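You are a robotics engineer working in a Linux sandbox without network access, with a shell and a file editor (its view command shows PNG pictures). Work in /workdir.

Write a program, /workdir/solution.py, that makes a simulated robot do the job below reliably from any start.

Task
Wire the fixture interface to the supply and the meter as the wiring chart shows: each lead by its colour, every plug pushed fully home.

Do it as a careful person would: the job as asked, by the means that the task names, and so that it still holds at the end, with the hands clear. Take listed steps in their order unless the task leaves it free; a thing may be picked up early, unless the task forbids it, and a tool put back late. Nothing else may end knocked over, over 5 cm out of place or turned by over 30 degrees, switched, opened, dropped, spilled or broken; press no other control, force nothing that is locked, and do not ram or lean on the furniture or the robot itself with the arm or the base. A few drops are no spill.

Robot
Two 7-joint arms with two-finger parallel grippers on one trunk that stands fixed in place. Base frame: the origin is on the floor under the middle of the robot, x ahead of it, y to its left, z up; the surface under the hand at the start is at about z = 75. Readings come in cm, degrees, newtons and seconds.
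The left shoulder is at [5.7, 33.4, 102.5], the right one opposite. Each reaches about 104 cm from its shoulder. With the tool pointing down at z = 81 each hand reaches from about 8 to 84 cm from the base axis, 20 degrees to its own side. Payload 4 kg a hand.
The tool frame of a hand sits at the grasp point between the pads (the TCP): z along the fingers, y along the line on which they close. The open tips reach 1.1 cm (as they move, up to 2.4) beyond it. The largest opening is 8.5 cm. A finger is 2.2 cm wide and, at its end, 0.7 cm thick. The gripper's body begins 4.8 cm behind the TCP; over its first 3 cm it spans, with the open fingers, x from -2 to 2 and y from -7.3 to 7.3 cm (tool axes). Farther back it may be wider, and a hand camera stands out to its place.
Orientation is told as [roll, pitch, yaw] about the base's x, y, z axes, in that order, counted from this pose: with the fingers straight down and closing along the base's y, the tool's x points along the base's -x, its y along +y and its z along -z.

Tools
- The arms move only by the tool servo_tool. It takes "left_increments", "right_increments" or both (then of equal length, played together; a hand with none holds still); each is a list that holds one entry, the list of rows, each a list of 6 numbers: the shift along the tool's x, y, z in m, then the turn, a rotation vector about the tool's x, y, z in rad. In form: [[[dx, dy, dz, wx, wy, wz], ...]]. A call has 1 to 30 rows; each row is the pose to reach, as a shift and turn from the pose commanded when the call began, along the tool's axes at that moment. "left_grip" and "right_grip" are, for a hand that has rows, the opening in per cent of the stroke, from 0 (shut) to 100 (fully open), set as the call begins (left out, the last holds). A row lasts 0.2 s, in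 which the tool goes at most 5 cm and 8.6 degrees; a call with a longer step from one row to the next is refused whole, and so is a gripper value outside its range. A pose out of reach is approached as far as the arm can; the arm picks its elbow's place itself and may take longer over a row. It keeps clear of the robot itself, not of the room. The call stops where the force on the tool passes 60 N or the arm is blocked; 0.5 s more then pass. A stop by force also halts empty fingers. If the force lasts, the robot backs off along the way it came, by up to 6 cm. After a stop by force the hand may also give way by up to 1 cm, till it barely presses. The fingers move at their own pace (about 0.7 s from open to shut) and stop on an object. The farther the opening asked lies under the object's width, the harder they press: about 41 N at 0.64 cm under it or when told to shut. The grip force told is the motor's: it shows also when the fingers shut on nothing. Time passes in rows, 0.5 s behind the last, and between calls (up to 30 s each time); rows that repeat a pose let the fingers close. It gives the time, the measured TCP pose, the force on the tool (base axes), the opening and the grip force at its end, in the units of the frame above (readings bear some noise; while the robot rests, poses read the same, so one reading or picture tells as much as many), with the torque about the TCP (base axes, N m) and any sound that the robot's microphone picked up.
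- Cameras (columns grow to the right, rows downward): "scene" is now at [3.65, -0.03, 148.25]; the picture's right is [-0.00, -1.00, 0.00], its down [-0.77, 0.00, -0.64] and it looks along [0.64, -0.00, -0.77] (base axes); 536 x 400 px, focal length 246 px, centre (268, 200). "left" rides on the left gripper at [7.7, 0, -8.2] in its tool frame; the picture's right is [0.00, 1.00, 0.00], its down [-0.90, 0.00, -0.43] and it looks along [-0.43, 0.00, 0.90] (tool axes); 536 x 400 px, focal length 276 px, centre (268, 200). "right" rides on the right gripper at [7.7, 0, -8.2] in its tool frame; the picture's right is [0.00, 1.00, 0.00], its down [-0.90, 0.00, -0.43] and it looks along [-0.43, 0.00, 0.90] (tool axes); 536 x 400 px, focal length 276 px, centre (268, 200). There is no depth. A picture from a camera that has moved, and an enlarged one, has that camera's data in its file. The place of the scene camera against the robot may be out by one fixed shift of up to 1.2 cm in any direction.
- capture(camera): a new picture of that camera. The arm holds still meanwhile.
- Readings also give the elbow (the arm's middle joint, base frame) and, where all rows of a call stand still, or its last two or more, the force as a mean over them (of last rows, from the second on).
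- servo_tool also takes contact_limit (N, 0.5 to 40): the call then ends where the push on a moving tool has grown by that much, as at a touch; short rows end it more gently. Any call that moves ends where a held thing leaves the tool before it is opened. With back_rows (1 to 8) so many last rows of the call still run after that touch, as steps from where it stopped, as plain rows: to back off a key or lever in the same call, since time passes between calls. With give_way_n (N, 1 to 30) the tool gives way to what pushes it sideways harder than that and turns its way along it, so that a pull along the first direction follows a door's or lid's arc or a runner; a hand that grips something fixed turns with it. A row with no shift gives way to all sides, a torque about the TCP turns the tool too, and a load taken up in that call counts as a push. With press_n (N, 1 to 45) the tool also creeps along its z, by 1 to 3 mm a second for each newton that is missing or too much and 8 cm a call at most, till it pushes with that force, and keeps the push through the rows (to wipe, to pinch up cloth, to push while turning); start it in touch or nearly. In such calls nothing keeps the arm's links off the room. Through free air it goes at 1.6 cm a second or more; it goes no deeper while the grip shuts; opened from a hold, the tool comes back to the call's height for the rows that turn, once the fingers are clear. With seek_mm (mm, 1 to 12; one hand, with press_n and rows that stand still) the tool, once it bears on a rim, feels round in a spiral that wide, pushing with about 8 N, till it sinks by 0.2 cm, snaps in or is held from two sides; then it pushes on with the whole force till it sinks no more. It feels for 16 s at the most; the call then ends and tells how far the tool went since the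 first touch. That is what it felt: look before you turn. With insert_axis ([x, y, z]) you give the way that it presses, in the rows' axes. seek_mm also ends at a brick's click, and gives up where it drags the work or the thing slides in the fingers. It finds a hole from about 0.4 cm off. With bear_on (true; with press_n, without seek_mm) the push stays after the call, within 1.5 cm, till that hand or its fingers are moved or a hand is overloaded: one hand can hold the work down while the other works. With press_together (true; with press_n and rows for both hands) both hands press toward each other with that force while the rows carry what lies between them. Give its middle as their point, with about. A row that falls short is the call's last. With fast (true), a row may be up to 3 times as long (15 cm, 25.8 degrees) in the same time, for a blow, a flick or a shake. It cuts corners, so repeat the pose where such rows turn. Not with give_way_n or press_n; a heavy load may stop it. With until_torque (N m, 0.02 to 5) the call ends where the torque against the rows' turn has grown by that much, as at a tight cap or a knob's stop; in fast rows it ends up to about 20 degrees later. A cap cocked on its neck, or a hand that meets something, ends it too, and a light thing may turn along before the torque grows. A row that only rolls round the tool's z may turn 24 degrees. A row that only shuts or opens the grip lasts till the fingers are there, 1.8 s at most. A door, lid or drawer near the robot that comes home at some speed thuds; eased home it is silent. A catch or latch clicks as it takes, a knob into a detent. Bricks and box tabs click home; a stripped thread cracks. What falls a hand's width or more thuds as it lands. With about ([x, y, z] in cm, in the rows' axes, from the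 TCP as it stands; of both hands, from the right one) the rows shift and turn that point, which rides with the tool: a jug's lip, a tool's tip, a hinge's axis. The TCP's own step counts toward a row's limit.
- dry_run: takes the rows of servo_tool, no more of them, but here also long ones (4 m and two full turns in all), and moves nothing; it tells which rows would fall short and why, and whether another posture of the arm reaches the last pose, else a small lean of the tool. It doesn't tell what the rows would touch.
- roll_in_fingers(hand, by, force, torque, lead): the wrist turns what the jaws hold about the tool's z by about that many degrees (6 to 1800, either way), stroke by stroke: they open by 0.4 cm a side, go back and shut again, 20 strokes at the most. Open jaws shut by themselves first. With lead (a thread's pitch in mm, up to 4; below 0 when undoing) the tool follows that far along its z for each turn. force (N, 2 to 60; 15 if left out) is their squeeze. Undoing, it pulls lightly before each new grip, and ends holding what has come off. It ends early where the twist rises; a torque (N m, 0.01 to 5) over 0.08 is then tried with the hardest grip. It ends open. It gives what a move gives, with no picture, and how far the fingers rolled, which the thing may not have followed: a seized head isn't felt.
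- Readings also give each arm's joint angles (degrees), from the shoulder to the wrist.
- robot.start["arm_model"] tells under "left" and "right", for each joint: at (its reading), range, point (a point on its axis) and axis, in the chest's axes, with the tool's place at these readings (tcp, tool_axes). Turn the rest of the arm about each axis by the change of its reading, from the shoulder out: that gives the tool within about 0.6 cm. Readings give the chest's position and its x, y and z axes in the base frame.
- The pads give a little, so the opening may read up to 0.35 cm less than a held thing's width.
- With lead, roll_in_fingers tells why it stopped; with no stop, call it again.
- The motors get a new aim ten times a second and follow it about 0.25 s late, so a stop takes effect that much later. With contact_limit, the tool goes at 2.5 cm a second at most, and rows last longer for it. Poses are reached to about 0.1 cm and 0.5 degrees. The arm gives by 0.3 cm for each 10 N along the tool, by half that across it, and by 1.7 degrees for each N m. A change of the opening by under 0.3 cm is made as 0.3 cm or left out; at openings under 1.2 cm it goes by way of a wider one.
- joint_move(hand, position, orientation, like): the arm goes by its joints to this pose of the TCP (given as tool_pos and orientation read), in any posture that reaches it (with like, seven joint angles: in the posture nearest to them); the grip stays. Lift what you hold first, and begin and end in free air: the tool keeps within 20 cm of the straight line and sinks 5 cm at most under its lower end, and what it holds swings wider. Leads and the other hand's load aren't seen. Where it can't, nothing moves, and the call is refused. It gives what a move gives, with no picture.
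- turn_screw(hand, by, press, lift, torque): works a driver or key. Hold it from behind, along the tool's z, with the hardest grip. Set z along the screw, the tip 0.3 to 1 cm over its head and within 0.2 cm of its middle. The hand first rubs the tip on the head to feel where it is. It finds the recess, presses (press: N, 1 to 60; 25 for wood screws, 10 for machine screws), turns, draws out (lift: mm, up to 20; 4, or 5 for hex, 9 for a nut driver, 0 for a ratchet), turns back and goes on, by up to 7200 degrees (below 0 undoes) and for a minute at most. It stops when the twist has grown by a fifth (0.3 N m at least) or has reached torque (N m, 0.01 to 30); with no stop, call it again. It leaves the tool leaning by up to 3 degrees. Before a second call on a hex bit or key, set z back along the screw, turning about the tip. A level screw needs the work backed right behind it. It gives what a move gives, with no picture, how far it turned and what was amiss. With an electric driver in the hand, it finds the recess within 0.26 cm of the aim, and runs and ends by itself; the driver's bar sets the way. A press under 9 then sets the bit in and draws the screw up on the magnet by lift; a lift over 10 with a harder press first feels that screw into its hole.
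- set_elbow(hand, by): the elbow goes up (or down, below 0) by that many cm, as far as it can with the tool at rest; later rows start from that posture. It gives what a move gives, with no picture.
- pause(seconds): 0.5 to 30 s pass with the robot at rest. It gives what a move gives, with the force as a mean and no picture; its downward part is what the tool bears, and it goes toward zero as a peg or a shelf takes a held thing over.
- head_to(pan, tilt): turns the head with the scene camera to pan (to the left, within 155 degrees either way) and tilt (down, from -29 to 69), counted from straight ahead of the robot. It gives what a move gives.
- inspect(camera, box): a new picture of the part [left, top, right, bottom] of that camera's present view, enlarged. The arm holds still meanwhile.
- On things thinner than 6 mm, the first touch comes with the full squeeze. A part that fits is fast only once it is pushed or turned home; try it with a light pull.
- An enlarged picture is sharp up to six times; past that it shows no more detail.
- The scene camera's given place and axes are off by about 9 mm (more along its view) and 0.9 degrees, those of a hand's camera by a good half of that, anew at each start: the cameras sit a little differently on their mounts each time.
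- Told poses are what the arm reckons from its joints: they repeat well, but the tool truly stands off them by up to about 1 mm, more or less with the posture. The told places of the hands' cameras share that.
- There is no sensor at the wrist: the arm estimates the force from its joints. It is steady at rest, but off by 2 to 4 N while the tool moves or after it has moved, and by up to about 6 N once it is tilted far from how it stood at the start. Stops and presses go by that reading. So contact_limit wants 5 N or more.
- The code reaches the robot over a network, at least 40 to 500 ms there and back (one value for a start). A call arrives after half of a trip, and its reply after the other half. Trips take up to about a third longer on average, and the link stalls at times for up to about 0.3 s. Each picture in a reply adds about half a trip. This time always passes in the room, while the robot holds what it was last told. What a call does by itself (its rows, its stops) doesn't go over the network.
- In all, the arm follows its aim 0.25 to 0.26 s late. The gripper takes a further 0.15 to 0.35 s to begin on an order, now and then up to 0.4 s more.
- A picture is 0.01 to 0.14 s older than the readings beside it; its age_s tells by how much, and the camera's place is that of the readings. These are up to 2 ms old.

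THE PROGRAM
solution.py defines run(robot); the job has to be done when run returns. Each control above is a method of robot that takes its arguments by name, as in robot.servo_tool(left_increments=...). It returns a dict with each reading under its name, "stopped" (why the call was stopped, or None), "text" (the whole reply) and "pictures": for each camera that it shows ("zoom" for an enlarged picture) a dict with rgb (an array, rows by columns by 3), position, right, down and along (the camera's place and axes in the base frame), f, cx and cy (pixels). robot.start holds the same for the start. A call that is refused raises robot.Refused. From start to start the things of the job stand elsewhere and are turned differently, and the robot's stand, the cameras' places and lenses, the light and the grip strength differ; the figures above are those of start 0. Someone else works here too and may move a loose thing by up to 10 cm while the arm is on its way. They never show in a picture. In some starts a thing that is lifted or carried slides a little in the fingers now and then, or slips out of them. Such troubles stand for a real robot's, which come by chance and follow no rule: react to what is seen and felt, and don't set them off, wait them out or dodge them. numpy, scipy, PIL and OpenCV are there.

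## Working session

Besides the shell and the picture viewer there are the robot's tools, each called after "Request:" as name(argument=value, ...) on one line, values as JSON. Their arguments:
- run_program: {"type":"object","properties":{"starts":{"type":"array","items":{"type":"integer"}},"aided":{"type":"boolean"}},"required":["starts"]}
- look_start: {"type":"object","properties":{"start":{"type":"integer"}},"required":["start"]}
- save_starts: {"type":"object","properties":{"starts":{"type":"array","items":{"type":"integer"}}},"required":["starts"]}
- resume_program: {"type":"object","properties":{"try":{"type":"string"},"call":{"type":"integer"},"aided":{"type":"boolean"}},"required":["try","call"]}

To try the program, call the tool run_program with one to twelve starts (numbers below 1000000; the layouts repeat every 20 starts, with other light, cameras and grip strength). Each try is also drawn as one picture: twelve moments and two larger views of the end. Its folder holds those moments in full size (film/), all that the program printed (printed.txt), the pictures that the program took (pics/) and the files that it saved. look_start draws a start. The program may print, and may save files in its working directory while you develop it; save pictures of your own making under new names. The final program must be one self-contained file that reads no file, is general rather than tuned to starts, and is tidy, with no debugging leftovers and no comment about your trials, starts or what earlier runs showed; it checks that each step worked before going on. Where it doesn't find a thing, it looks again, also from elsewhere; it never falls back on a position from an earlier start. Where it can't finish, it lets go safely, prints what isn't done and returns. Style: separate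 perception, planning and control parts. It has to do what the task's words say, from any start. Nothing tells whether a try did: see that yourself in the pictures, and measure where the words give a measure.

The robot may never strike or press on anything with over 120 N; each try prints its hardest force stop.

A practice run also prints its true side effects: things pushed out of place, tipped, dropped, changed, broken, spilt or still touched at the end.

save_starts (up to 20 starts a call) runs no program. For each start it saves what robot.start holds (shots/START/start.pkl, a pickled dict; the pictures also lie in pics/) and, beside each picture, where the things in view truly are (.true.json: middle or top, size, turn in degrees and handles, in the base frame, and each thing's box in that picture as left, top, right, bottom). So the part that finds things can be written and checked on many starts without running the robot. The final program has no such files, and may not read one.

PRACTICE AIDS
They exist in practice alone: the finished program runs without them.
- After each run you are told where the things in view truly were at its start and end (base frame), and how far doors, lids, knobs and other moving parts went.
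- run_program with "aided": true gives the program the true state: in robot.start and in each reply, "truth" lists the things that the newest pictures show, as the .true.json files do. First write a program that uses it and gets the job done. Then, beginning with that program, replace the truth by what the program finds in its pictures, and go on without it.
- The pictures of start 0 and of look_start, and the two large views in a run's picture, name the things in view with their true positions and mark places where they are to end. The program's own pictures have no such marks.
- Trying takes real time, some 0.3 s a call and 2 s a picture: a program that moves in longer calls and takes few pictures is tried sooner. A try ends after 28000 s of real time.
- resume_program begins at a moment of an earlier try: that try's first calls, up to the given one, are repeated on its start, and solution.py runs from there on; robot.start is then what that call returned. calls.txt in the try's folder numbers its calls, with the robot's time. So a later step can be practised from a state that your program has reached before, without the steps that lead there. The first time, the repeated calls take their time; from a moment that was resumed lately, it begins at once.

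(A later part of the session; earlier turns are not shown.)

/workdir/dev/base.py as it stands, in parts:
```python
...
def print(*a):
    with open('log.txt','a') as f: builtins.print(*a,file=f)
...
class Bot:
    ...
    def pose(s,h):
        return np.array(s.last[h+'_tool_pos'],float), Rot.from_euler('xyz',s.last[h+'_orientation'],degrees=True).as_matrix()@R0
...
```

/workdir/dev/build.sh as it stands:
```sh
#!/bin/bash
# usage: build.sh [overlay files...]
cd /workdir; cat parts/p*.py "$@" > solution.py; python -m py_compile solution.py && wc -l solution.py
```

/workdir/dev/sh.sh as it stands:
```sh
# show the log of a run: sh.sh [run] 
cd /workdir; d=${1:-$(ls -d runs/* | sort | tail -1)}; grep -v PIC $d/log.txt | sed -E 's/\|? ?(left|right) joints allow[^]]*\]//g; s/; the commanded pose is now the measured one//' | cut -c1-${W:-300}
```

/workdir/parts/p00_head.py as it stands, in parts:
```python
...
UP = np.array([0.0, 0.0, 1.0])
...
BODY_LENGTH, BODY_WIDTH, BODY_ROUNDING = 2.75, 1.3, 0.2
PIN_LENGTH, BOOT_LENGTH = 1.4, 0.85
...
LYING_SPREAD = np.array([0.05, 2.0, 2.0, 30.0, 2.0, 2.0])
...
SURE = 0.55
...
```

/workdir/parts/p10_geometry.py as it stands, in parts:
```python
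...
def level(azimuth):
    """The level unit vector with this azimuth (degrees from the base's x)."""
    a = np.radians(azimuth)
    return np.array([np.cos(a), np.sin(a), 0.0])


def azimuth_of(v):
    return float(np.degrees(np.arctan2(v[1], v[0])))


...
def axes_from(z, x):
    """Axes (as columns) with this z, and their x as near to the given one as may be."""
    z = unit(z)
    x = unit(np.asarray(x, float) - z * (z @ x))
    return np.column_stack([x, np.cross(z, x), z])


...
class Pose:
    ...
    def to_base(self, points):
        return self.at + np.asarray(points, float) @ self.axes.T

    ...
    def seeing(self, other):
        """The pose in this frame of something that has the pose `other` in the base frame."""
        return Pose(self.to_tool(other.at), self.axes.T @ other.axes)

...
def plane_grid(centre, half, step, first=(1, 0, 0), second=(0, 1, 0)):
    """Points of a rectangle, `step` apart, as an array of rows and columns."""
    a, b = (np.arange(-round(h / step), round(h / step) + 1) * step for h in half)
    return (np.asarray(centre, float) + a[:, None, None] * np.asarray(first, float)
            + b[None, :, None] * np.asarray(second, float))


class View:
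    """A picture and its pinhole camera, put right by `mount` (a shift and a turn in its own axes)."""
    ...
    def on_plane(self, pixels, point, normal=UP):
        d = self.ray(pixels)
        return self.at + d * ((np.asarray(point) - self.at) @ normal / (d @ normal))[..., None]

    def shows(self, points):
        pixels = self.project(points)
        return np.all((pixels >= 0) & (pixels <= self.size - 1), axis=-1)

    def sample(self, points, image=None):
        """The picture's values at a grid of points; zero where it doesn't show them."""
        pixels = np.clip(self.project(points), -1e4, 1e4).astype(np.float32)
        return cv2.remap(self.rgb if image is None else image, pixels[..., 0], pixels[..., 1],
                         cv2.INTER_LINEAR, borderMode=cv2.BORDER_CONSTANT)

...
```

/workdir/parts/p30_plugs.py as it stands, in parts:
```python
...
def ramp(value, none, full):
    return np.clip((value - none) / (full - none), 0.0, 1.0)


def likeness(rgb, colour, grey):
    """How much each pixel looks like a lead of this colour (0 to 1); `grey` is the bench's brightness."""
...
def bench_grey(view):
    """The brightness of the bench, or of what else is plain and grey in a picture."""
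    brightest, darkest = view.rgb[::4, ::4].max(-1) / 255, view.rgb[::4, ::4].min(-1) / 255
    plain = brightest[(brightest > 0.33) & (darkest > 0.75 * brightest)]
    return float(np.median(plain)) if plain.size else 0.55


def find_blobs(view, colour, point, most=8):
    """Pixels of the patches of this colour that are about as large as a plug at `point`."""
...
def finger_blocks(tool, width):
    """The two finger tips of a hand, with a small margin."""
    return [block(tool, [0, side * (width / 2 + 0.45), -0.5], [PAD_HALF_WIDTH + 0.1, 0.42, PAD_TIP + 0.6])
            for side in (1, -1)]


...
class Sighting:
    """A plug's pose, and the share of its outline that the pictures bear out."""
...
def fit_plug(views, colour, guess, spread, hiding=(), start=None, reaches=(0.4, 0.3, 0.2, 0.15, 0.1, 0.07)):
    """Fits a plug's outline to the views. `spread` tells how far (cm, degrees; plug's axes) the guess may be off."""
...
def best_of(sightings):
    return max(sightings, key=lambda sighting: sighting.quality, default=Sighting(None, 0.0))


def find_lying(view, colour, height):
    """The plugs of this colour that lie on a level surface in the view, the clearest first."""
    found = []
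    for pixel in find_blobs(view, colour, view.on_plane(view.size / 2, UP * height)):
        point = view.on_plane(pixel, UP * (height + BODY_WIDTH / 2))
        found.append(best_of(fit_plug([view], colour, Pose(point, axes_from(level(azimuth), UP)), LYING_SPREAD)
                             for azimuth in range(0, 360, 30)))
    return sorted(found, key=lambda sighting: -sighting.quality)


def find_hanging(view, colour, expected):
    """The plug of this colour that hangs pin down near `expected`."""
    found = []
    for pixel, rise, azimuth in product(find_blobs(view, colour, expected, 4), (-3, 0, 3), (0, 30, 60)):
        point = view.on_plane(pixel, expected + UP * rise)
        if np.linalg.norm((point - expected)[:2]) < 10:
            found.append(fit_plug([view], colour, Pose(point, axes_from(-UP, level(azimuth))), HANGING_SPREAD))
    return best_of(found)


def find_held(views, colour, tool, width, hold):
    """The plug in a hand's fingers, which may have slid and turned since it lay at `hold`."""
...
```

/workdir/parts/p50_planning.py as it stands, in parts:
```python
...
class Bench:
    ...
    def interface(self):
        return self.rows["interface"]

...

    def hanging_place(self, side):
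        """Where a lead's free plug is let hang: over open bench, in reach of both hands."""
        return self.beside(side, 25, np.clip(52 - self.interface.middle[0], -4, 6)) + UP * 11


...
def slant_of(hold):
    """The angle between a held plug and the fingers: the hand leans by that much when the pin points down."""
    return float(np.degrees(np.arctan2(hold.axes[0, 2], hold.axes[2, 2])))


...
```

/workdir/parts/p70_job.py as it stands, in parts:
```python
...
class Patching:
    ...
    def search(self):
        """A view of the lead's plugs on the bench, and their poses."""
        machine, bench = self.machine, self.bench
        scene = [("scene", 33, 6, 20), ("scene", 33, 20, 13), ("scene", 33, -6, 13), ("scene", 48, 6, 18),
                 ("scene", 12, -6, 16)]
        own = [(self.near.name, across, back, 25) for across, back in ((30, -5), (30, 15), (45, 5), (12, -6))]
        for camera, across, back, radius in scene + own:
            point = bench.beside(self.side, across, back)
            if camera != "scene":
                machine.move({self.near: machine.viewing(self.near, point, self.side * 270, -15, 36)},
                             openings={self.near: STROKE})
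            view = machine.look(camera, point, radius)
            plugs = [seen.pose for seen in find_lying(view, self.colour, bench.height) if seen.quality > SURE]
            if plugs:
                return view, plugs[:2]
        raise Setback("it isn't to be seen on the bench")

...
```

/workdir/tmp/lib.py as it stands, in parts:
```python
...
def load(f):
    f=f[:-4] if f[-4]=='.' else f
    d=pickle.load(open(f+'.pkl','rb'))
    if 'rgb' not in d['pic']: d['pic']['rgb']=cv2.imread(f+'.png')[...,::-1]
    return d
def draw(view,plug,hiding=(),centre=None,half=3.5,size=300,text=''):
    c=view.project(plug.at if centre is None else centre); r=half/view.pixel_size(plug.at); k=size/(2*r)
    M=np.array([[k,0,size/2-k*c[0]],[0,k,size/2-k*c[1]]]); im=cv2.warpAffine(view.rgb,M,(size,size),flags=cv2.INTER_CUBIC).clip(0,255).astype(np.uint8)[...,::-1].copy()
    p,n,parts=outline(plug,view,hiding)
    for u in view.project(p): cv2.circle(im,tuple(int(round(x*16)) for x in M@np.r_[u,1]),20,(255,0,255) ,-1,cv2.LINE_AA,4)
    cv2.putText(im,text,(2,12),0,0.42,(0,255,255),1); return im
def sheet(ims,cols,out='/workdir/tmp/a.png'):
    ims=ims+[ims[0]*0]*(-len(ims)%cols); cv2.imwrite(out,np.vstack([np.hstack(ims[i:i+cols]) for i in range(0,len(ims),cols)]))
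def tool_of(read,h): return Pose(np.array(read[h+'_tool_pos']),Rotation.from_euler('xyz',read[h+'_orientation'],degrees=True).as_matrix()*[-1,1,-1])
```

View /workdir/runs/019_start0/382__scene.png

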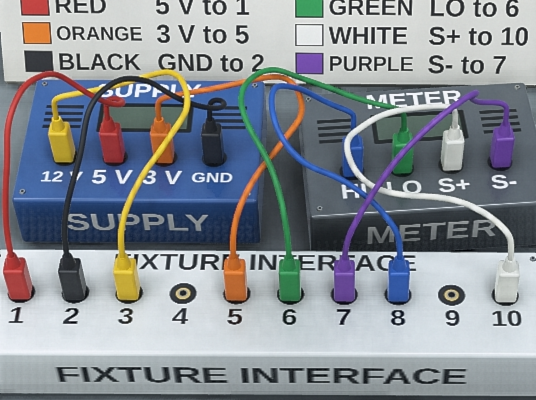

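View /workdir/runs/019_start0/film.png

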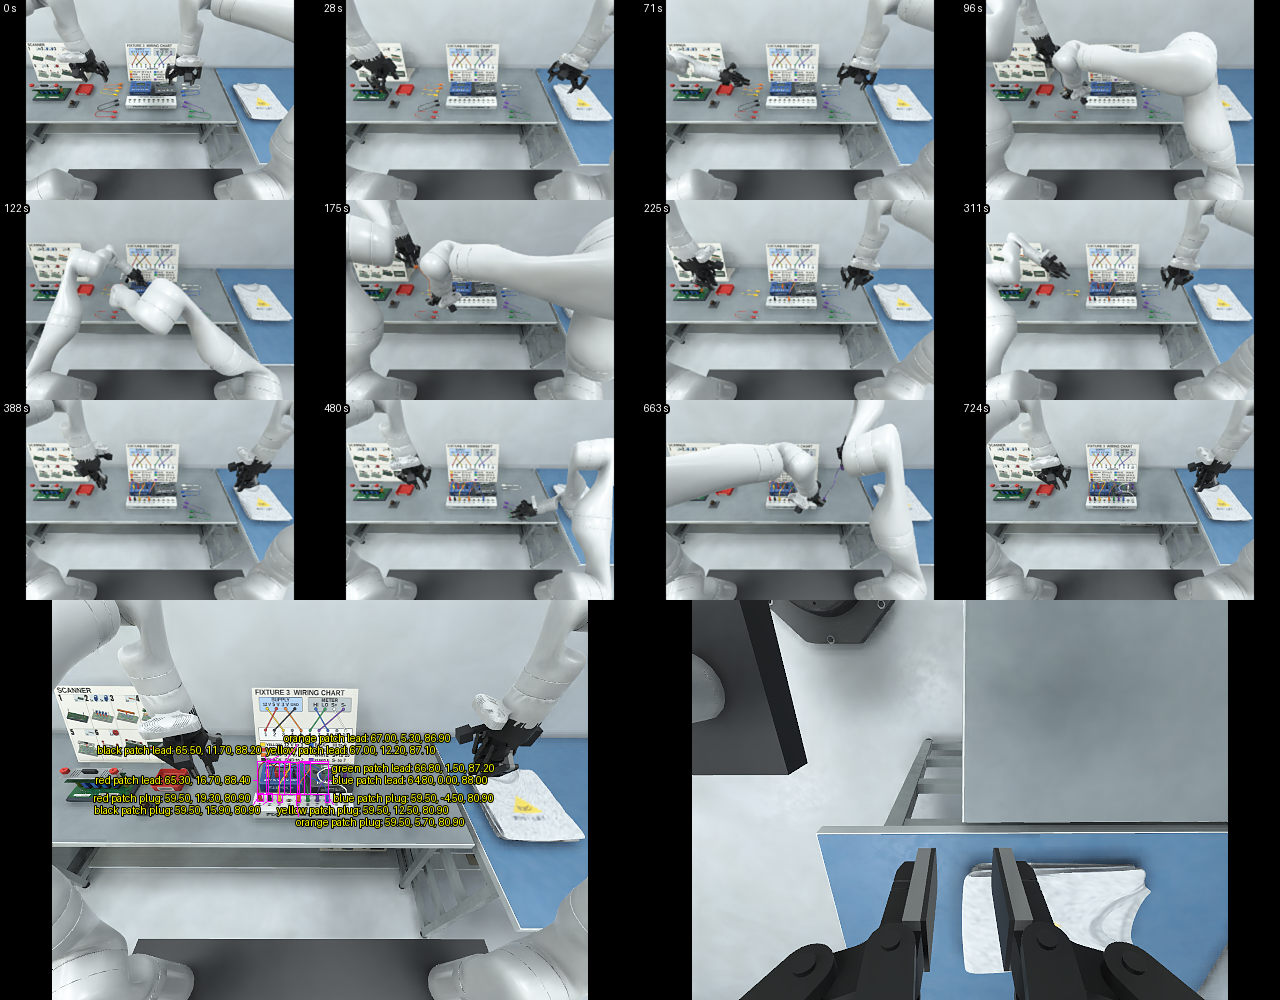

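```bash
cd /workdir && cat tmp/lib.py; cat dev/m.py; ls runs/019_start0/*search*png; python dev/m.py tmp/a.png 3 1 runs/019_start0/*search*png; nproc; free -g | head -2
```

```text
import sys,pickle,time,glob,json,os
for f in sorted(glob.glob('/workdir/parts/p*.py')): exec(open(f).read())
np.set_printoptions(suppress=True,precision=2,linewidth=200)
def load(f):
    f=f[:-4] if f[-4]=='.' else f
    d=pickle.load(open(f+'.pkl','rb'))
    if 'rgb' not in d['pic']: d['pic']['rgb']=cv2.imread(f+'.png')[...,::-1]
    return d
def draw(view,plug,hiding=(),centre=None,half=3.5,size=300,text=''):
    c=view.project(plug.at if centre is None else centre); r=half/view.pixel_size(plug.at); k=size/(2*r)
    M=np.array([[k,0,size/2-k*c[0]],[0,k,size/2-k*c[1]]]); im=cv2.warpAffine(view.rgb,M,(size,size),flags=cv2.INTER_CUBIC).clip(0,255).astype(np.uint8)[...,::-1].copy()
    p,n,parts=outline(plug,view,hiding)
    for u in view.project(p): cv2.circle(im,tuple(int(round(x*16)) for x in M@np.r_[u,1]),20,(255,0,255) ,-1,cv2.LINE_AA,4)
    cv2.putText(im,text,(2,12),0,0.42,(0,255,255),1); return im
def sheet(ims,cols,out='/workdir/tmp/a.png'):
    ims=ims+[ims[0]*0]*(-len(ims)%cols); cv2.imwrite(out,np.vstack([np.hstack(ims[i:i+cols]) for i in range(0,len(ims),cols)]))
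def tool_of(read,h): return Pose(np.array(read[h+'_tool_pos']),Rotation.from_euler('xyz',read[h+'_orientation'],degrees=True).as_matrix()*[-1,1,-1])
import sys, cv2, numpy as np
# usage: m.py out cols scale files...
out=sys.argv[1]; cols=int(sys.argv[2]); sc=float(sys.argv[3]); ims=[]
for f in sys.argv[4:]:
    im=cv2.imread(f)
    if im is None: print('missing',f); continue
    k=sc*min(536/im.shape[1],400/im.shape[0]) if (im.shape[1]>536 or im.shape[0]>400) else sc
    im=cv2.resize(im,None,fx=k,fy=k,interpolation=cv2.INTER_AREA if k<1 else cv2.INTER_CUBIC)
    cv2.putText(im,f.split('/')[-1][:-4],(3,14),0,0.5,(0,0,255),1); ims.append(im)
H=max(i.shape[0] for i in ims); W=max(i.shape[1] for i in ims)
rows=(len(ims)+cols-1)//cols; M=np.zeros((rows*H,cols*W,3),np.uint8)
for k,im in enumerate(ims): M[k//cols*H:k//cols*H+im.shape[0],k%cols*W:k%cols*W+im.shape[1]]=im
cv2.imwrite(out,M)
runs/019_start0/032_black_search_scene.png
runs/019_start0/074_orange_search_scene.png
runs/019_start0/114_red_search_scene.png
runs/019_start0/157_yellow_search_scene.png
runs/019_start0/199_blue_search_scene.png
runs/019_start0/240_green_search_scene.png
runs/019_start0/288_white_search_scene.png
runs/019_start0/332_purple_search_scene.png
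2
               total        used        free      shared  buff/cache   available
Mem:               3           0           3           0           0           3
```

View /workdir/tmp/a.png

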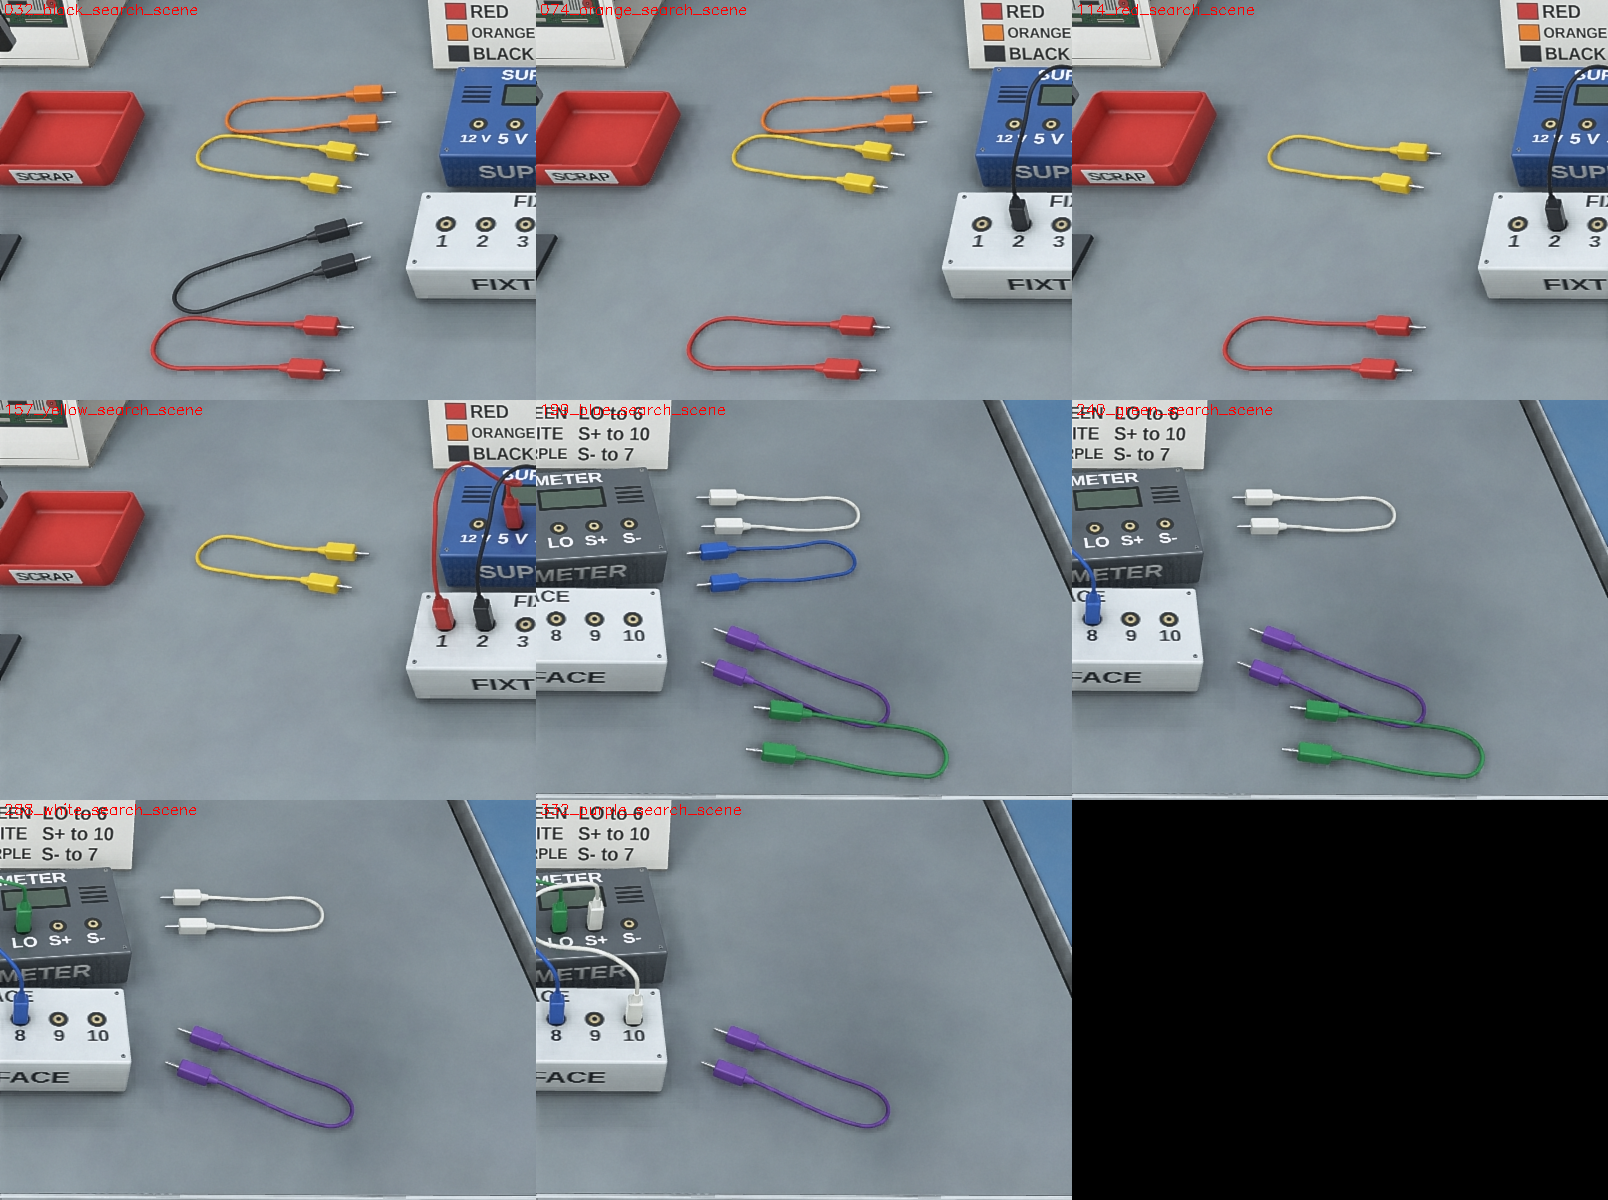

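```bash
cd /workdir && python - <<'E'
import re
p='parts/p30_plugs.py'; s=open(p).read()
old=s[s.index('def find_lying('):s.index('def find_hanging(')]
new='''def stands_out(view, colour, plug):
    """How far a lying plug is borne out by its surroundings: filled with its colour, set off, and on a cord."""
    along, across = plug.axes[:, 2], plug.axes[:, 1]
    body = plane_grid(plug.at, (1.0, 0.3), 0.1, along, across)
    beside = np.vstack([plane_grid(plug.at + across * side * 1.6, (1.6, 0.2), 0.2, along, across) for side in (1, -1)])
    fan = np.array([level(azimuth_of(-along) + turn) for turn in range(-50, 51, 2)])
    cord = plug.to_base([0, 0, -BODY_LENGTH / 2 - BOOT_LENGTH]) + np.linspace(0.4, 1.4, 4)[:, None, None] * fan
    if not view.shows(beside).all():
        return 0.0
    body, beside, cord = (likeness(view.sample(points), colour, bench_grey(view)) for points in (body, beside, cord))
    return float(ramp(body.mean(), 0.2, 0.6) * ramp(beside.mean(), 0.5, 0.2) * ramp(cord.max(1).mean(), 0.0, 0.4))


def find_lying(view, colour, height):
    """The plugs of this colour that lie on a level surface in the view, the clearest first."""
    found = []
    for pixel in find_blobs(view, colour, view.on_plane(view.size / 2, UP * height), 14):
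        point = view.on_plane(pixel, UP * (height + BODY_WIDTH / 2))
        fits = [fit_plug([view], colour, Pose(point, axes_from(level(azimuth), UP)), LYING_SPREAD)
                for azimuth in range(0, 360, 30)]
        found.append(best_of(Sighting(fit.pose, fit.quality * stands_out(view, colour, fit.pose)) for fit in fits))
    return sorted(found, key=lambda sighting: -sighting.quality)


'''
open(p,'w').write(s.replace(old,new))
E
cat > tmp/t1.py <<'E'
exec(open('/workdir/tmp/lib.py').read())
for f in sorted(sum([glob.glob(r+'/*search*.pkl') for r in sys.argv[1:]],[])):
    d=load(f); v=View(d['pic'],d['extra']['mounts'][d['camera']]); col=os.path.basename(f).split('_')[1]
    t=time.time(); r=find_lying(v,col,75.0)
    print(f[5:-4],'%.1fs'%(time.time()-t),[(round(s.quality,2),*s.pose.at[:2].round(0).tolist()) for s in r[:4] if s.quality>0.05])
E
python tmp/t1.py runs/019_start0; dev/build.sh dev/log.py dev/trace.py
```

```text
019_start0/032_black_search_scene 0.9s [(0.99, 62.0, 31.0), (0.98, 58.0, 29.0), (0.85, 91.0, 70.0), (0.71, 91.0, 67.0)]
019_start0/074_orange_search_scene 0.3s [(0.99, 76.0, 31.0), (0.99, 80.0, 31.0)]
019_start0/114_red_search_scene 0.7s [(0.99, 48.0, 30.0), (0.98, 52.0, 29.0)]
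019_start0/157_yellow_search_scene 0.2s [(1.0, 68.0, 33.0), (0.99, 72.0, 32.0)]
019_start0/199_blue_search_scene 0.4s [(1.0, 72.0, -21.0), (0.99, 67.0, -21.0)]
019_start0/240_green_search_scene 0.3s [(0.99, 52.0, -25.0), (0.98, 48.0, -23.0)]
019_start0/288_white_search_scene 0.9s [(1.0, 79.0, -22.0), (0.99, 75.0, -23.0), (0.17, 56.0, -14.0), (0.11, 65.0, -14.0)]
019_start0/332_purple_search_scene 0.2s [(0.98, 57.0, -20.0), (0.98, 61.0, -22.0)]
1305 solution.py
```

```bash
cd /workdir && python - <<'E'
p='parts/p50_planning.py'; s=open(p).read()
s=s.replace('''    def hanging_place(self, side):''','''    def near_boxes(self, point):
        """Whether a point lies on the part of the bench that this job takes up."""
        across, back = (point - self.interface.middle) @ np.column_stack([self.interface.left, self.interface.back])
        return abs(across) < 48 and -22 < back < 36

    def hanging_place(self, side):''')
open(p,'w').write(s)
p='parts/p70_job.py'; s=open(p).read()
s=s.replace('''find_lying(view, self.colour, bench.height) if seen.quality > SURE]''','''find_lying(view, self.colour, bench.height)
                     if seen.quality > SURE and bench.near_boxes(seen.pose.at)]''')
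open(p,'w').write(s)
E
dev/build.sh dev/log.py dev/trace.py
```

```text
1311 solution.py
```

Request:
run_program(starts=[1,2,3,4], aided=true)

```text
start 1: the program crashed; ended at 7 s after 6 calls; force stops 0; side effects: none; picture: runs/020_start1/film.png
truly, at the start (base frame, cm): yellow patch lead middle [62.7, 39.6, 75.3]; yellow patch plug middle [57.3, 32.4, 75.6], turned 156.0 degrees; yellow patch plug middle [61.1, 30.8, 75.6], turned 160.0 degrees; red patch lead middle [41.6, 40.3, 75.3]; red patch plug middle [39.0, 31.8, 75.6], turned 177.0 degrees; red patch plug middle [43.2, 31.5, 75.6], turned 177.0 degrees; orange patch lead middle [68.7, 39.1, 75.4]; orange patch plug middle [67.6, 30.2, 75.6], turned -175.0 degrees; orange patch plug middle [71.7, 30.7, 75.6], turned -172.0 degrees; black patch lead middle [49.9, 36.8, 75.3]; black patch plug middle [48.4, 28.0, 75.6], turned -177.0 degrees; black patch plug middle [52.6, 28.2, 75.6], turned -177.0 degrees; blue patch lead middle [58.3, -31.5, 75.3]; blue patch plug middle [58.1, -22.6, 75.6], turned -12.0 degrees; blue patch plug middle [62.2, -23.5, 75.6], turned -12.0 degrees; green patch lead middle [40.8, -32.9, 75.3]
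truly, at the end (base frame, cm): yellow patch lead middle [62.7, 39.6, 75.3]; yellow patch plug middle [57.3, 32.4, 75.6], turned 156.0 degrees; yellow patch plug middle [61.1, 30.8, 75.6], turned 160.0 degrees; red patch lead middle [41.6, 40.3, 75.3]; red patch plug middle [39.0, 31.8, 75.6], turned 177.0 degrees; red patch plug middle [43.2, 31.5, 75.6], turned 177.0 degrees; orange patch lead middle [68.7, 39.1, 75.4]; orange patch plug middle [67.6, 30.2, 75.6], turned -175.0 degrees; orange patch plug middle [71.7, 30.7, 75.6], turned -172.0 degrees; black patch lead middle [49.9, 36.8, 75.3]; black patch plug middle [48.4, 28.0, 75.6], turned -177.0 degrees; black patch plug middle [52.6, 28.2, 75.6], turned -177.0 degrees; blue patch lead middle [58.3, -31.5, 75.3]; blue patch plug middle [58.1, -22.6, 75.6], turned -12.0 degrees; blue patch plug middle [62.2, -23.5, 75.6], turned -12.0 degrees; green patch lead middle [40.8, -32.9, 75.3]
Traceback (most recent call last):
  File "solution.py", line 1309, in run
    S['spy']=Spy(robot); (G.get('dev_run') or run0)(S['spy'])
                         ~~~~~~~~~~~~~~~~~~~~~~~~~~^^^^^^^^^^
  File "solution.py", line 1227, in run
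    bench = survey(machine)
  File "solution.py", line 1300, in survey
    b=sv(m); log('SURVEY',[(r.middle,round(float(r.heading),1)) for r in b.rows.values()],[(x[:3],np.degrees(x[3:])) for x in m.mounts.values()])
  File "solution.py", line 949, in survey
    machine.move({hand: machine.viewing(hand, point, hand.side * azimuth, lean, 28)})
    ~~~~~~~~~~~~^^^^^^^^^^^^^^^^^^^^^^^^^^^^^^^^^^^^^^^^^^^^^^^^^^^^^^^^^^^^^^^^^^^^^
  File "solution.py", line 870, in move
    raise Setback(f"the {hand.name} hand can't get to where it was sent")
<run_path>.Setback: the left hand can't get to where it was sent

start 2: the program ran to its end; ended at 389 s after 186 calls; force stops 0; side effects: patch black a is still touched; patch black b is still touched; patch black is still touched; picture: runs/020_start2/film.png
truly, at the start (base frame, cm): yellow patch lead middle [66.5, 32.0, 75.3]; yellow patch plug middle [66.1, 23.1, 75.6], turned -168.0 degrees; yellow patch plug middle [70.2, 23.9, 75.6], turned -168.0 degrees; red patch lead middle [51.4, 29.9, 75.3]; red patch plug middle [49.0, 21.3, 75.6], turned 178.0 degrees; red patch plug middle [53.2, 21.1, 75.6], turned 178.0 degrees; orange patch lead middle [81.5, 26.5, 75.3]; orange patch plug middle [82.6, 17.6, 75.6], turned -159.0 degrees; orange patch plug middle [86.5, 19.1, 75.6], turned -160.0 degrees; black patch lead middle [57.9, 25.1, 75.3]; black patch plug middle [56.8, 16.3, 75.6], turned -174.0 degrees; black patch plug middle [60.9, 16.7, 75.6], turned -174.0 degrees; blue patch lead middle [69.0, -37.6, 75.3]; blue patch plug middle [68.1, -28.7, 75.6], turned -8.0 degrees; blue patch plug middle [72.3, -29.2, 75.6], turned -8.0 degrees; green patch lead middle [50.3, -27.9, 75.3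]
truly, at the end (base frame, cm): yellow patch lead middle [66.5, 32.0, 75.3]; yellow patch plug middle [66.1, 23.1, 75.6], turned -168.0 degrees; yellow patch plug middle [70.2, 23.9, 75.6], turned -168.0 degrees; red patch lead middle [51.4, 29.9, 75.3]; red patch plug middle [49.0, 21.3, 75.6], turned 178.0 degrees; red patch plug middle [53.2, 21.1, 75.6], turned 178.0 degrees; orange patch lead middle [81.5, 26.5, 75.3]; orange patch plug middle [82.6, 17.6, 75.6], turned -159.0 degrees; orange patch plug middle [86.5, 19.1, 75.6], turned -160.0 degrees; black patch lead middle [52.7, 21.0, 97.5]; black patch plug middle [56.6, 20.1, 100.1], turned -124.0 degrees; black patch plug middle [56.5, 20.5, 89.8], turned 87.0 degrees; blue patch lead middle [69.0, -37.6, 75.3]; blue patch plug middle [68.1, -28.7, 75.6], turned -8.0 degrees; blue patch plug middle [72.3, -29.2, 75.6], turned -8.0 degrees; green patch lead middle [50.3, -27.9, 75.3]
black lead: the plug didn't snap home
black lead: the plug didn't snap home
black lead: the plug didn't snap home
black lead: the plug didn't snap home
black lead: a move was stopped: stopped in row 15 (right hand): the arm was blocked (hand on the other arm); the commanded pose is now the measured one
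black lead: a move was stopped: stopped in row 16 (right hand): the arm was blocked (hand on the other arm); the commanded pose is now the measured one
black lead: a move was stopped: stopped in row 16 (right hand): the arm was blocked (hand on the other arm); the commanded pose is now the measured one
black lead: a move was stopped: stopped in row 16 (right hand): the arm was blocked (hand on the other arm); the commanded pose is now the measured one
black lead: a move was stopped: stopped in row 16 (right hand): the arm was blocked (hand on the other arm); the commanded pose is now the measured one
black lead: a move was stopped: stopped in row 16 (right hand): the arm was blocked (hand on the other arm); the commanded pose is now the measured one
black lead: a move was stopped: stopped in row 17 (right hand): the arm was blocked (hand on the other arm); the commanded pose is now the measured one
Not done: black

start 3: the program ran to its end; ended at 870 s after 547 calls; force stops 0; side effects: patch purple a is still touched; patch purple b is still touched; patch purple is still touched; picture: runs/020_start3/film.png
truly, at the start (base frame, cm): yellow patch lead middle [63.3, 26.2, 75.3]; yellow patch plug middle [60.7, 17.7, 75.6], turned 177.0 degrees; yellow patch plug middle [64.8, 17.4, 75.6], turned 177.0 degrees; red patch lead middle [45.8, 21.0, 75.3]; red patch plug middle [43.2, 12.5, 75.6], turned 177.0 degrees; red patch plug middle [47.4, 12.2, 75.6], turned 177.0 degrees; orange patch lead middle [68.8, 30.1, 75.3]; orange patch plug middle [69.4, 21.1, 75.6], turned -162.0 degrees; orange patch plug middle [73.4, 22.4, 75.6], turned -162.0 degrees; black patch lead middle [53.1, 30.0, 75.3]; black patch plug middle [52.8,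 21.1, 75.6], turned -169.0 degrees; black patch plug middle [56.9, 21.9, 75.6], turned -169.0 degrees; blue patch lead middle [66.6, -40.9, 75.3]; blue patch plug middle [61.4, -33.6, 75.6], turned 22.0 degrees; blue patch plug middle [65.3, -32.0, 75.6], turned 22.0 degrees; green patch lead middle [40.8, -38.8, 75.3]
truly, at the end (base frame, cm): yellow patch plug middle [65.3, 10.1, 80.9], turned -2.0 degrees; yellow patch plug middle [54.5, 2.5, 80.9], turned 89.0 degrees; red patch lead middle [59.7, 3.8, 86.0]; red patch plug middle [65.3, 6.7, 80.9], turned -2.0 degrees; red patch plug middle [54.5, 9.3, 80.9], turned 89.0 degrees; orange patch lead middle [62.1, -3.8, 85.9]; orange patch plug middle [65.3, 3.3, 80.9], turned -2.0 degrees; black patch lead middle [59.3, 0.3, 87.9]; black patch plug middle [65.2, -0.1, 80.9], turned -3.0 degrees; blue patch lead middle [60.2, -8.6, 86.4]; blue patch plug middle [66.6, -10.1, 80.9], turned -180.0 degrees; blue patch plug middle [54.5, -14.5, 80.9], turned 90.0 degrees; green patch lead middle [62.1, -7.6, 87.1]; green patch plug middle [66.6, -13.5, 80.9], turned -180.0 degrees; green patch plug middle [54.5, -7.7, 80.9], turned 91.0 degrees; white patch lead middle [60.0, -15.2, 85.9]
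red lead: the hanging plug isn't where it was seen
purple lead: a move was stopped: stopped in row 17 (left hand): the arm was blocked (hand on the other arm); the commanded pose is now the measured one
purple lead: a move was stopped: stopped in row 16 (left hand): the arm was blocked (hand on the other arm); the commanded pose is now the measured one
purple lead: a move was stopped: stopped in row 16 (left hand): the arm was blocked (hand on the other arm); the commanded pose is now the measured one
purple lead: a move was stopped: stopped in row 16 (left hand): the arm was blocked (hand on the other arm); the commanded pose is now the measured one
purple lead: a move was stopped: stopped in row 16 (left hand): the arm was blocked (hand on the other arm); the commanded pose is now the measured one
purple lead: a move was stopped: stopped in row 16 (left hand): the arm was blocked (hand on the other arm); the commanded pose is now the measured one
purple lead: a move was stopped: stopped in row 16 (left hand): the arm was blocked (hand on the other arm); the commanded pose is now the measured one
Not done: purple

start 4: the program ran to its end; ended at 574 s after 344 calls; force stops 0; side effects: none; picture: runs/020_start4/film.png
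truly, at the start (base frame, cm): yellow patch lead middle [60.5, 34.6, 75.3]; yellow patch plug middle [58.5, 25.9, 75.6], turned -179.0 degrees; yellow patch plug middle [62.7, 25.9, 75.6], turned -179.0 degrees; red patch lead middle [43.9, 30.9, 75.3]; red patch plug middle [40.0, 22.9, 75.6], turned 168.0 degrees; red patch plug middle [44.1, 22.0, 75.6], turned 168.0 degrees; orange patch lead middle [68.2, 33.0, 75.3]; orange patch plug middle [65.8, 24.4, 75.6], turned 178.0 degrees; orange patch plug middle [70.0, 24.2, 75.6], turned 178.0 degrees; black patch lead middle [50.2, 35.5, 75.3]; black patch plug middle [50.1, 26.6, 75.6], turned -167.0 degrees; black patch plug middle [54.2, 27.5, 75.6], turned -168.0 degrees; blue patch lead middle [61.4, -34.8, 75.3]; blue patch plug middle [56.7, -27.1, 75.6], turned 18.0 degrees; blue patch plug middle [60.7, -25.9, 75.6], turned 18.0 degrees; green patch lead middle [41.6, -34.8, 75.3]
truly, at the end (base frame, cm): yellow patch lead middle [56.9, 7.3, 87.2]; yellow patch plug middle [49.5, 7.5, 80.9], turned 89.0 degrees; red patch lead middle [55.3, 10.0, 88.5]; red patch plug middle [61.5, 9.7, 80.9], turned -1.0 degrees; red patch plug middle [49.5, 14.3, 80.9], turned 90.0 degrees; orange patch lead middle [55.3, 3.0, 88.6]; black patch lead middle [55.6, 7.2, 88.2]; black patch plug middle [49.5, 10.9, 80.9], turned 179.0 degrees; blue patch lead middle [54.2, -4.2, 86.1]; blue patch plug middle [49.5, -9.5, 80.9], turned 91.0 degrees; green patch lead middle [53.8, -6.3, 88.8]; green patch plug middle [49.5, -2.7, 80.9], turned 89.0 degrees; green patch plug middle [59.1, -10.8, 80.9], turned -178.0 degrees; white patch lead middle [73.4, -30.1, 75.3]; white patch plug middle [71.8, -21.2, 75.6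], turned -3.0 degrees; white patch plug middle [76.0, -21.5, 75.6], turned -3.0 degrees
orange lead: the hanging plug isn't where it was seen
white lead: its plugs can't be reached
white lead: its plugs can't be reached
white lead: its plugs can't be reached
white lead: its plugs can't be reached
white lead: its plugs can't be reached
white lead: its plugs can't be reached
white lead: its plugs can't be reached
white lead: its plugs can't be reached
white lead: its plugs can't be reached
white lead: its plugs can't be reached
white lead: its plugs can't be reached
white lead: its plugs can't be reached
Not done: white
```

```bash
cd /workdir; W=420 dev/sh.sh runs/020_start1; grep -n -i short runs/020_start1/calls.txt | head -3; echo; W=330 dev/sh.sh runs/020_start2 | sed -n '/SURVEY/,$p' | grep -v '^>> .* \(search\|grip\|watch\)' | sed -n '18,75p'
```

```text
1 servo t 2.6 r0  L [44.02,37.97,109.98] [0.1,-0.1,50.0] F[0.1,1.3,2.0] w8.53 J[47,40,108,87,-39,103,-175] R [43.98,-38.03,110.02] [-0.1,0.0,-50.0] F[-0.3,-0.8,0.5] w8.53 J[-30,11,-28,85,5,84,131] 
2 head_ t 3.7 r2 {'pan': 0, 'tilt': 50} 
6 servo t 6.5 r4  L [49.4,17.87,102.5] [-0.1,2.7,32.2] F[-0.1,2.1,1.0] w8.53 J[57,63,114,83,-63,117,-175] left hand out of reach, approached as far as the arm can: row 7 (row 7: joint 6, 7 at its end (1 is at the shoulder); short by 1.1 cm and 1.0 degrees) 

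42 servo t 83.9 r37  L [61.09,18.67,110.63] [0.2,15.0,96.4] F[2.3,0.2,-0.3] w1.32 J[16,34,23,51,-28,95,83]
43 servo t 90.4 r42  L [59.14,23.2,110.68] [0.0,-0.1,-130.0] F[1.2,-0.4,-1.4] w1.32 J[32,38,54,51,-30,102,-42]
>> black catch right
44 servo t 93.5 r45 {'right_grip': 45.9} R [40.92,6.68,102.66] [0.0,-24.8,40.1] F[-0.4,0.2,-1.4] w3.92 J[32,17,-24,97,18,44,155]
45 servo t 95.4 r46 {'right_grip': 45.9} R [47.05,11.78,99.69] [0.1,-24.8,40.1] F[-0.3,-0.1,-0.1] w3.92 J[35,28,-22,85,22,44,154]
   FIT find_hanging black q0.99 [56.36 19.39 85.46] tilt 2.3 az 72 err [ 0.46  0.71 -0.33] tilt 3 cpu 0.1
47 pause t 96.9 r48 {'seconds': 0.5} 
   FIT find_hanging black q0.99 [55.57 16.94 85.81] tilt 2.4 az 71 err [ 0.27  0.43 -0.28] tilt 3 cpu 0.1
49 pause t 98.4 r49 {'seconds': 0.5} 
   FIT find_hanging black q0.99 [56.17 17.58 85.49] tilt 2.4 az 72 err [ 0.37  0.17 -0.4 ] tilt 2 cpu 0.1
51 pause t 100.0 r50 {'seconds': 0.5} 
   FIT find_hanging black q1.00 [56.31 18.56 85.43] tilt 0.4 az -16 err [ 0.41  0.26 -0.36] tilt 3 cpu 0.1
53 pause t 101.5 r51 {'seconds': 0.5} 
   FIT find_hanging black q1.00 [56.34 18.68 85.46] tilt 0.7 az -17 err [ 0.34  0.28 -0.33] tilt 3 cpu 0.1
55 pause t 103.0 r52 {'seconds': 0.5} 
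   FIT find_hanging black q1.00 [56.34 18.69 85.47] tilt 0.8 az -16 err [ 0.34  0.29 -0.32] tilt 3 cpu 0.1
57 servo t 105.9 r54  R [47.98,18.02,87.09] [0.2,-40.2,4.9] F[-0.8,-0.6,-0.5] w3.92 J[80,47,25,86,31,31,94]
   FIT fit_plug black q0.97 [55.99 18.39 85.84] tilt 3.1 az -16 err [-0.    0.    0.05] tilt 3 cpu 0.0
   FIT fit_plug black q0.97 [55.99 18.39 85.84] tilt 3.1 az -16 err [-0.    0.    0.05] tilt 3 cpu 0.0
   FIT fit_plug black q0.97 [55.99 18.39 85.84] tilt 3.1 az -16 err [-0.    0.    0.05] tilt 3 cpu 0.0
59 servo t 108.3 r55  R [54.61,18.27,87.43] [0.2,-40.2,5.0] F[0.8,-1.3,-1.8] w3.92 J[71,50,21,77,30,33,101]
60 servo t 110.2 r56 {'right_grip': 0.0} R [54.6,18.27,87.44] [0.2,-40.2,5.0] F[1.1,-1.4,-1.7] w1.32 J[71,50,21,77,30,33,101]
   HOLD right [-0.03 -0.01  2.12] slant 37.6 w 1.32 ready True left [-0.48  0.    2.42] slant 37.8 w 1.28 ready True
61 servo t 112.0 r58  R [54.56,18.26,92.48] [0.2,-40.3,5.0] F[0.8,-0.8,-2.7] w1.32 J[70,46,19,75,28,38,106]
>> black measure_holds
62 servo t 115.7 r62  L [58.98,24.38,96.89] [-0.3,-38.1,-82.9] F[1.4,1.3,0.8] w1.32 J[16,42,49,85,-65,90,-52] R [50.78,15.55,100.53] [0.2,-37.5,-0.2] F[-0.3,-0.3,-1.3] w1.32 J[71,37,17,73,26,52,107] 
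   FIT find_held black q0.78 [59.15 22.62 95.24] tilt 5.3 az 103 err [ 0.15  0.15 -0.05] tilt 3 cpu 0.1
65 servo t 118.1 r64  L [58.99,24.42,100.26] [-0.2,-43.4,-83.0] F[1.7,-0.4,0.4] w1.32 J[12,40,47,83,-66,95,-53] R [50.81,15.51,96.92] [0.1,-37.5,-0.2] F[0.5,-0.8,-0.2] w1.32 J[72,40,20,76,26,47,105] 
   FIT find_held black q0.83 [52.34 15.51 95.15] tilt 0.6 az 180 err [ 0.24  0.01 -0.04] tilt 0 cpu 0.1
   HOLD right [-0.14  0.    2.34] slant 37.4 w 1.32 ready True left [-0.37 -0.03  2.39] slant 43.4 w 1.32 ready True
>> black plug_in
68 servo t 121.8 r68  L [71.1,4.09,98.11] [-0.1,-43.5,-83.2] F[1.2,2.1,0.7] w1.32 J[23,55,42,55,-77,85,-80] R [55.08,5.92,98.42] [0.2,-37.5,-0.3] F[0.4,-1.3,-1.9] w1.32 J[64,31,19,88,28,39,111] 
69 servo t 124.1 r70  L [71.13,4.19,85.66] [-0.1,-43.4,-83.1] F[0.9,-0.3,0.7] w1.32 J[23,63,39,62,-82,77,-68] R [55.04,5.91,85.92] [0.1,-37.5,-0.2] F[0.1,-2.1,-1.6] w1.32 J[68,43,26,96,31,21,99] 
70 servo t 126.0 r72  L [71.55,1.15,84.79] [-0.2,-43.5,-83.1] F[1.4,2.2,-0.1] w1.32 J[25,64,39,60,-83,76,-70] R [58.06,5.94,85.09] [0.2,-37.5,-0.3] F[-0.9,-0.3,-1.4] w1.32 J[63,46,23,92,31,21,102] 
>> black push_home right
71 servo t 129.9 r76 {'press_n': 24, 'seek_mm': 6} R [58.17,5.92,82.84] [0.4,-39.4,-0.6] F[0.2,-0.7,-0.8] w1.28 J[67,49,28,94,33,16,96] | the right tool went since the first touch: [-0.06, 0.01, -1.03] | heard: snap | stopped in row 5 (right hand): it sank and bears again, or is held from two sides
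>> black push_home left
72 servo t 138.3 r85 {'press_n': 24, 'seek_mm': 6} L [71.76,1.87,83.3] [-0.6,-47.0,-83.8] F[1.0,0.7,1.7] w1.28 J[22,66,35,59,-84,76,-66] | the left tool went since the first touch: [0.17, 0.69, -0.78] | stopped in row 5 (left hand): it sank and bears again, or is held from two sides
73 servo t 156.7 r102 {'press_n': 30, 'seek_mm': 6} L [71.85,1.84,82.67] [-2.4,-56.6,-83.4] F[1.0,-0.2,0.4] w1.28 J[15,69,26,59,-87,78,-60] | the left tool went since the first touch: [0.1, -0.04, -0.67] | stopped in row 5 (left hand): it sank and bears again, or is held from two sides
SETBACK push_home the plug didn't snap home
SETBACK plug_in the plug didn't snap home
>> black regroup
74 servo t 159.0 r104  L [71.89,1.91,85.66] [-2.5,-56.7,-83.3] F[1.9,0.3,-2.0] w1.28 J[15,66,26,59,-86,79,-62] R [58.2,5.91,85.86] [0.4,-39.3,-0.7] F[-0.7,-1.8,-2.0] w1.28 J[65,45,26,93,33,20,99]  | heard: pop
75 servo t 161.2 r106  L [71.96,1.86,96.63] [-2.5,-56.7,-83.4] F[1.6,2.1,-0.2] w1.28 J[15,58,28,55,-82,83,-73] R [58.16,5.93,96.87] [0.4,-39.3,-0.7] F[-0.1,-1.3,-1.9] w1.28 J[61,35,18,87,31,35,108] 
>> black measure_holds
76 servo t 164.3 r109  L [59.05,24.45,96.68] [0.0,-43.5,-83.2] F[1.9,-0.8,-0.4] w1.28 J[8,41,39,86,-64,88,-50] R [50.61,15.56,100.56] [0.0,-37.3,-0.3] F[-1.6,-1.7,-1.0] w1.28 J[70,37,16,72,27,53,107] 
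   FIT find_held black q0.84 [59.24 22.54 95.46] tilt 8.9 az 102 err [ 0.14  0.08 -0.03] tilt 7 cpu 0.1
79 servo t 166.7 r111  L [59.03,24.6,99.8] [-0.4,-50.1,-82.9] F[0.6,0.6,-0.1] w1.28 J[5,41,38,84,-68,94,-49] R [50.62,15.53,96.95] [0.0,-37.3,-0.3] F[1.2,-0.6,-0.6] w1.28 J[71,39,17,76,28,48,104] 
   FIT find_held black q0.87 [52.09 15.5  95.21] tilt 1.1 az -179 err [0.19 0.   0.02] tilt 2 cpu 0.1
   HOLD right [-0.12 -0.02  2.28] slant 38.3 w 1.28 ready True left [-0.56 -0.04  2.21] slant 52.4 w 1.28 ready False
>> black let_hang left
82 servo t 171.8 r118  L [55.89,21.02,88.97] [-0.4,-50.0,-94.6] F[0.9,1.5,-0.6] w1.28 J[6,50,34,88,-67,91,-34] R [57.55,21.04,108.59] [-1.8,-78.4,46.5] F[-0.3,0.5,-0.4] w1.28 J[90,53,74,105,29,-47,108] 
83 servo t 173.5 r119 {'left_grip': 45.9} L [55.9,21.03,88.98] [-0.3,-50.0,-94.6] F[0.9,1.4,-0.7] w3.88 J[6,50,34,88,-67,91,-34]
84 servo t 176.0 r121  L [56.67,30.03,88.98] [-0.3,-50.0,-94.6] F[1.2,0.3,0.6] w3.88 J[-2,54,35,80,-63,98,-32]
>> black catch left
85 servo t 178.5 r123 {'left_grip': 45.9} L [62.1,28.15,99.66] [-0.1,-25.3,-124.9] F[1.5,0.9,1.0] w3.88 J[6,53,38,42,-45,110,-39]
   FIT find_hanging black q0.99 [55.28 23.31 87.33] tilt 18.3 az 16 err [ 0.06 -0.05 -0.05] tilt 19 cpu 0.1
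87 pause t 180.0 r125 {'seconds': 0.5} 
```

```bash
cd /workdir && ls runs/020_start2/*measure*png | head -8; grep SURVEY runs/020_start2/log.txt; grep -E 'gripper_force|grip force' runs/020_start2/calls.txt | head -3; python - <<'E'
exec(open('/workdir/tmp/lib.py').read())
fs=sorted(glob.glob('runs/020_start2/*measure*.pkl'))[:8]
ims=[]
for i in range(0,8,2):
    ds=[load(f) for f in fs[i:i+2]]; shown=ds[1]['camera']; 
    vs=[View(d['pic'],d['extra']['mounts'][d['camera']]) for d in ds]
    tool=tool_of(ds[0]['read'],shown); w=ds[0]['read'][shown+'_width']; hold=Pose(*ds[0]['extra']['holds'][shown])
    s=find_held(vs,'black',tool,w,hold); print(shown,s.quality,slant_of(tool.seeing(s.pose)),ds[0]['read'][shown+'_gripper_force'])
    for v in vs: ims.append(draw(v,s.pose,finger_blocks(tool,w),size=380))
sheet(ims,4)
E
```

```text
runs/020_start2/063_black_measureholds_right.png
runs/020_start2/064_black_measureholds_left.png
runs/020_start2/066_black_measureholds_left.png
runs/020_start2/067_black_measureholds_right.png
runs/020_start2/077_black_measureholds_right.png
runs/020_start2/078_black_measureholds_left.png
runs/020_start2/080_black_measureholds_left.png
runs/020_start2/081_black_measureholds_right.png
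SURVEY [(array([59.57, -6.  , 79.82]), -0.2), (array([71.13,  4.34, 79.82]), 6.8), (array([ 69.49, -14.98,  79.82]), -4.6)] [(array([-0.35,  0.33,  1.32]), array([ 0.13,  1.25, -0.31])), (array([-0.01, -0.59, -0.76]), array([-0.01,  0.19, -0.31])), (array([-0.08, -0.01, -0.53]), array([ 0.05, -0.47, -0.24]))]
left 0.7829874567647944 43.375909176489984 29.9
right 0.8306579596143785 37.38642700893585 29.5
left 0.8434692638120598 52.44775529172121 29.0
right 0.8663789272071442 38.31832751130716 29.8
```

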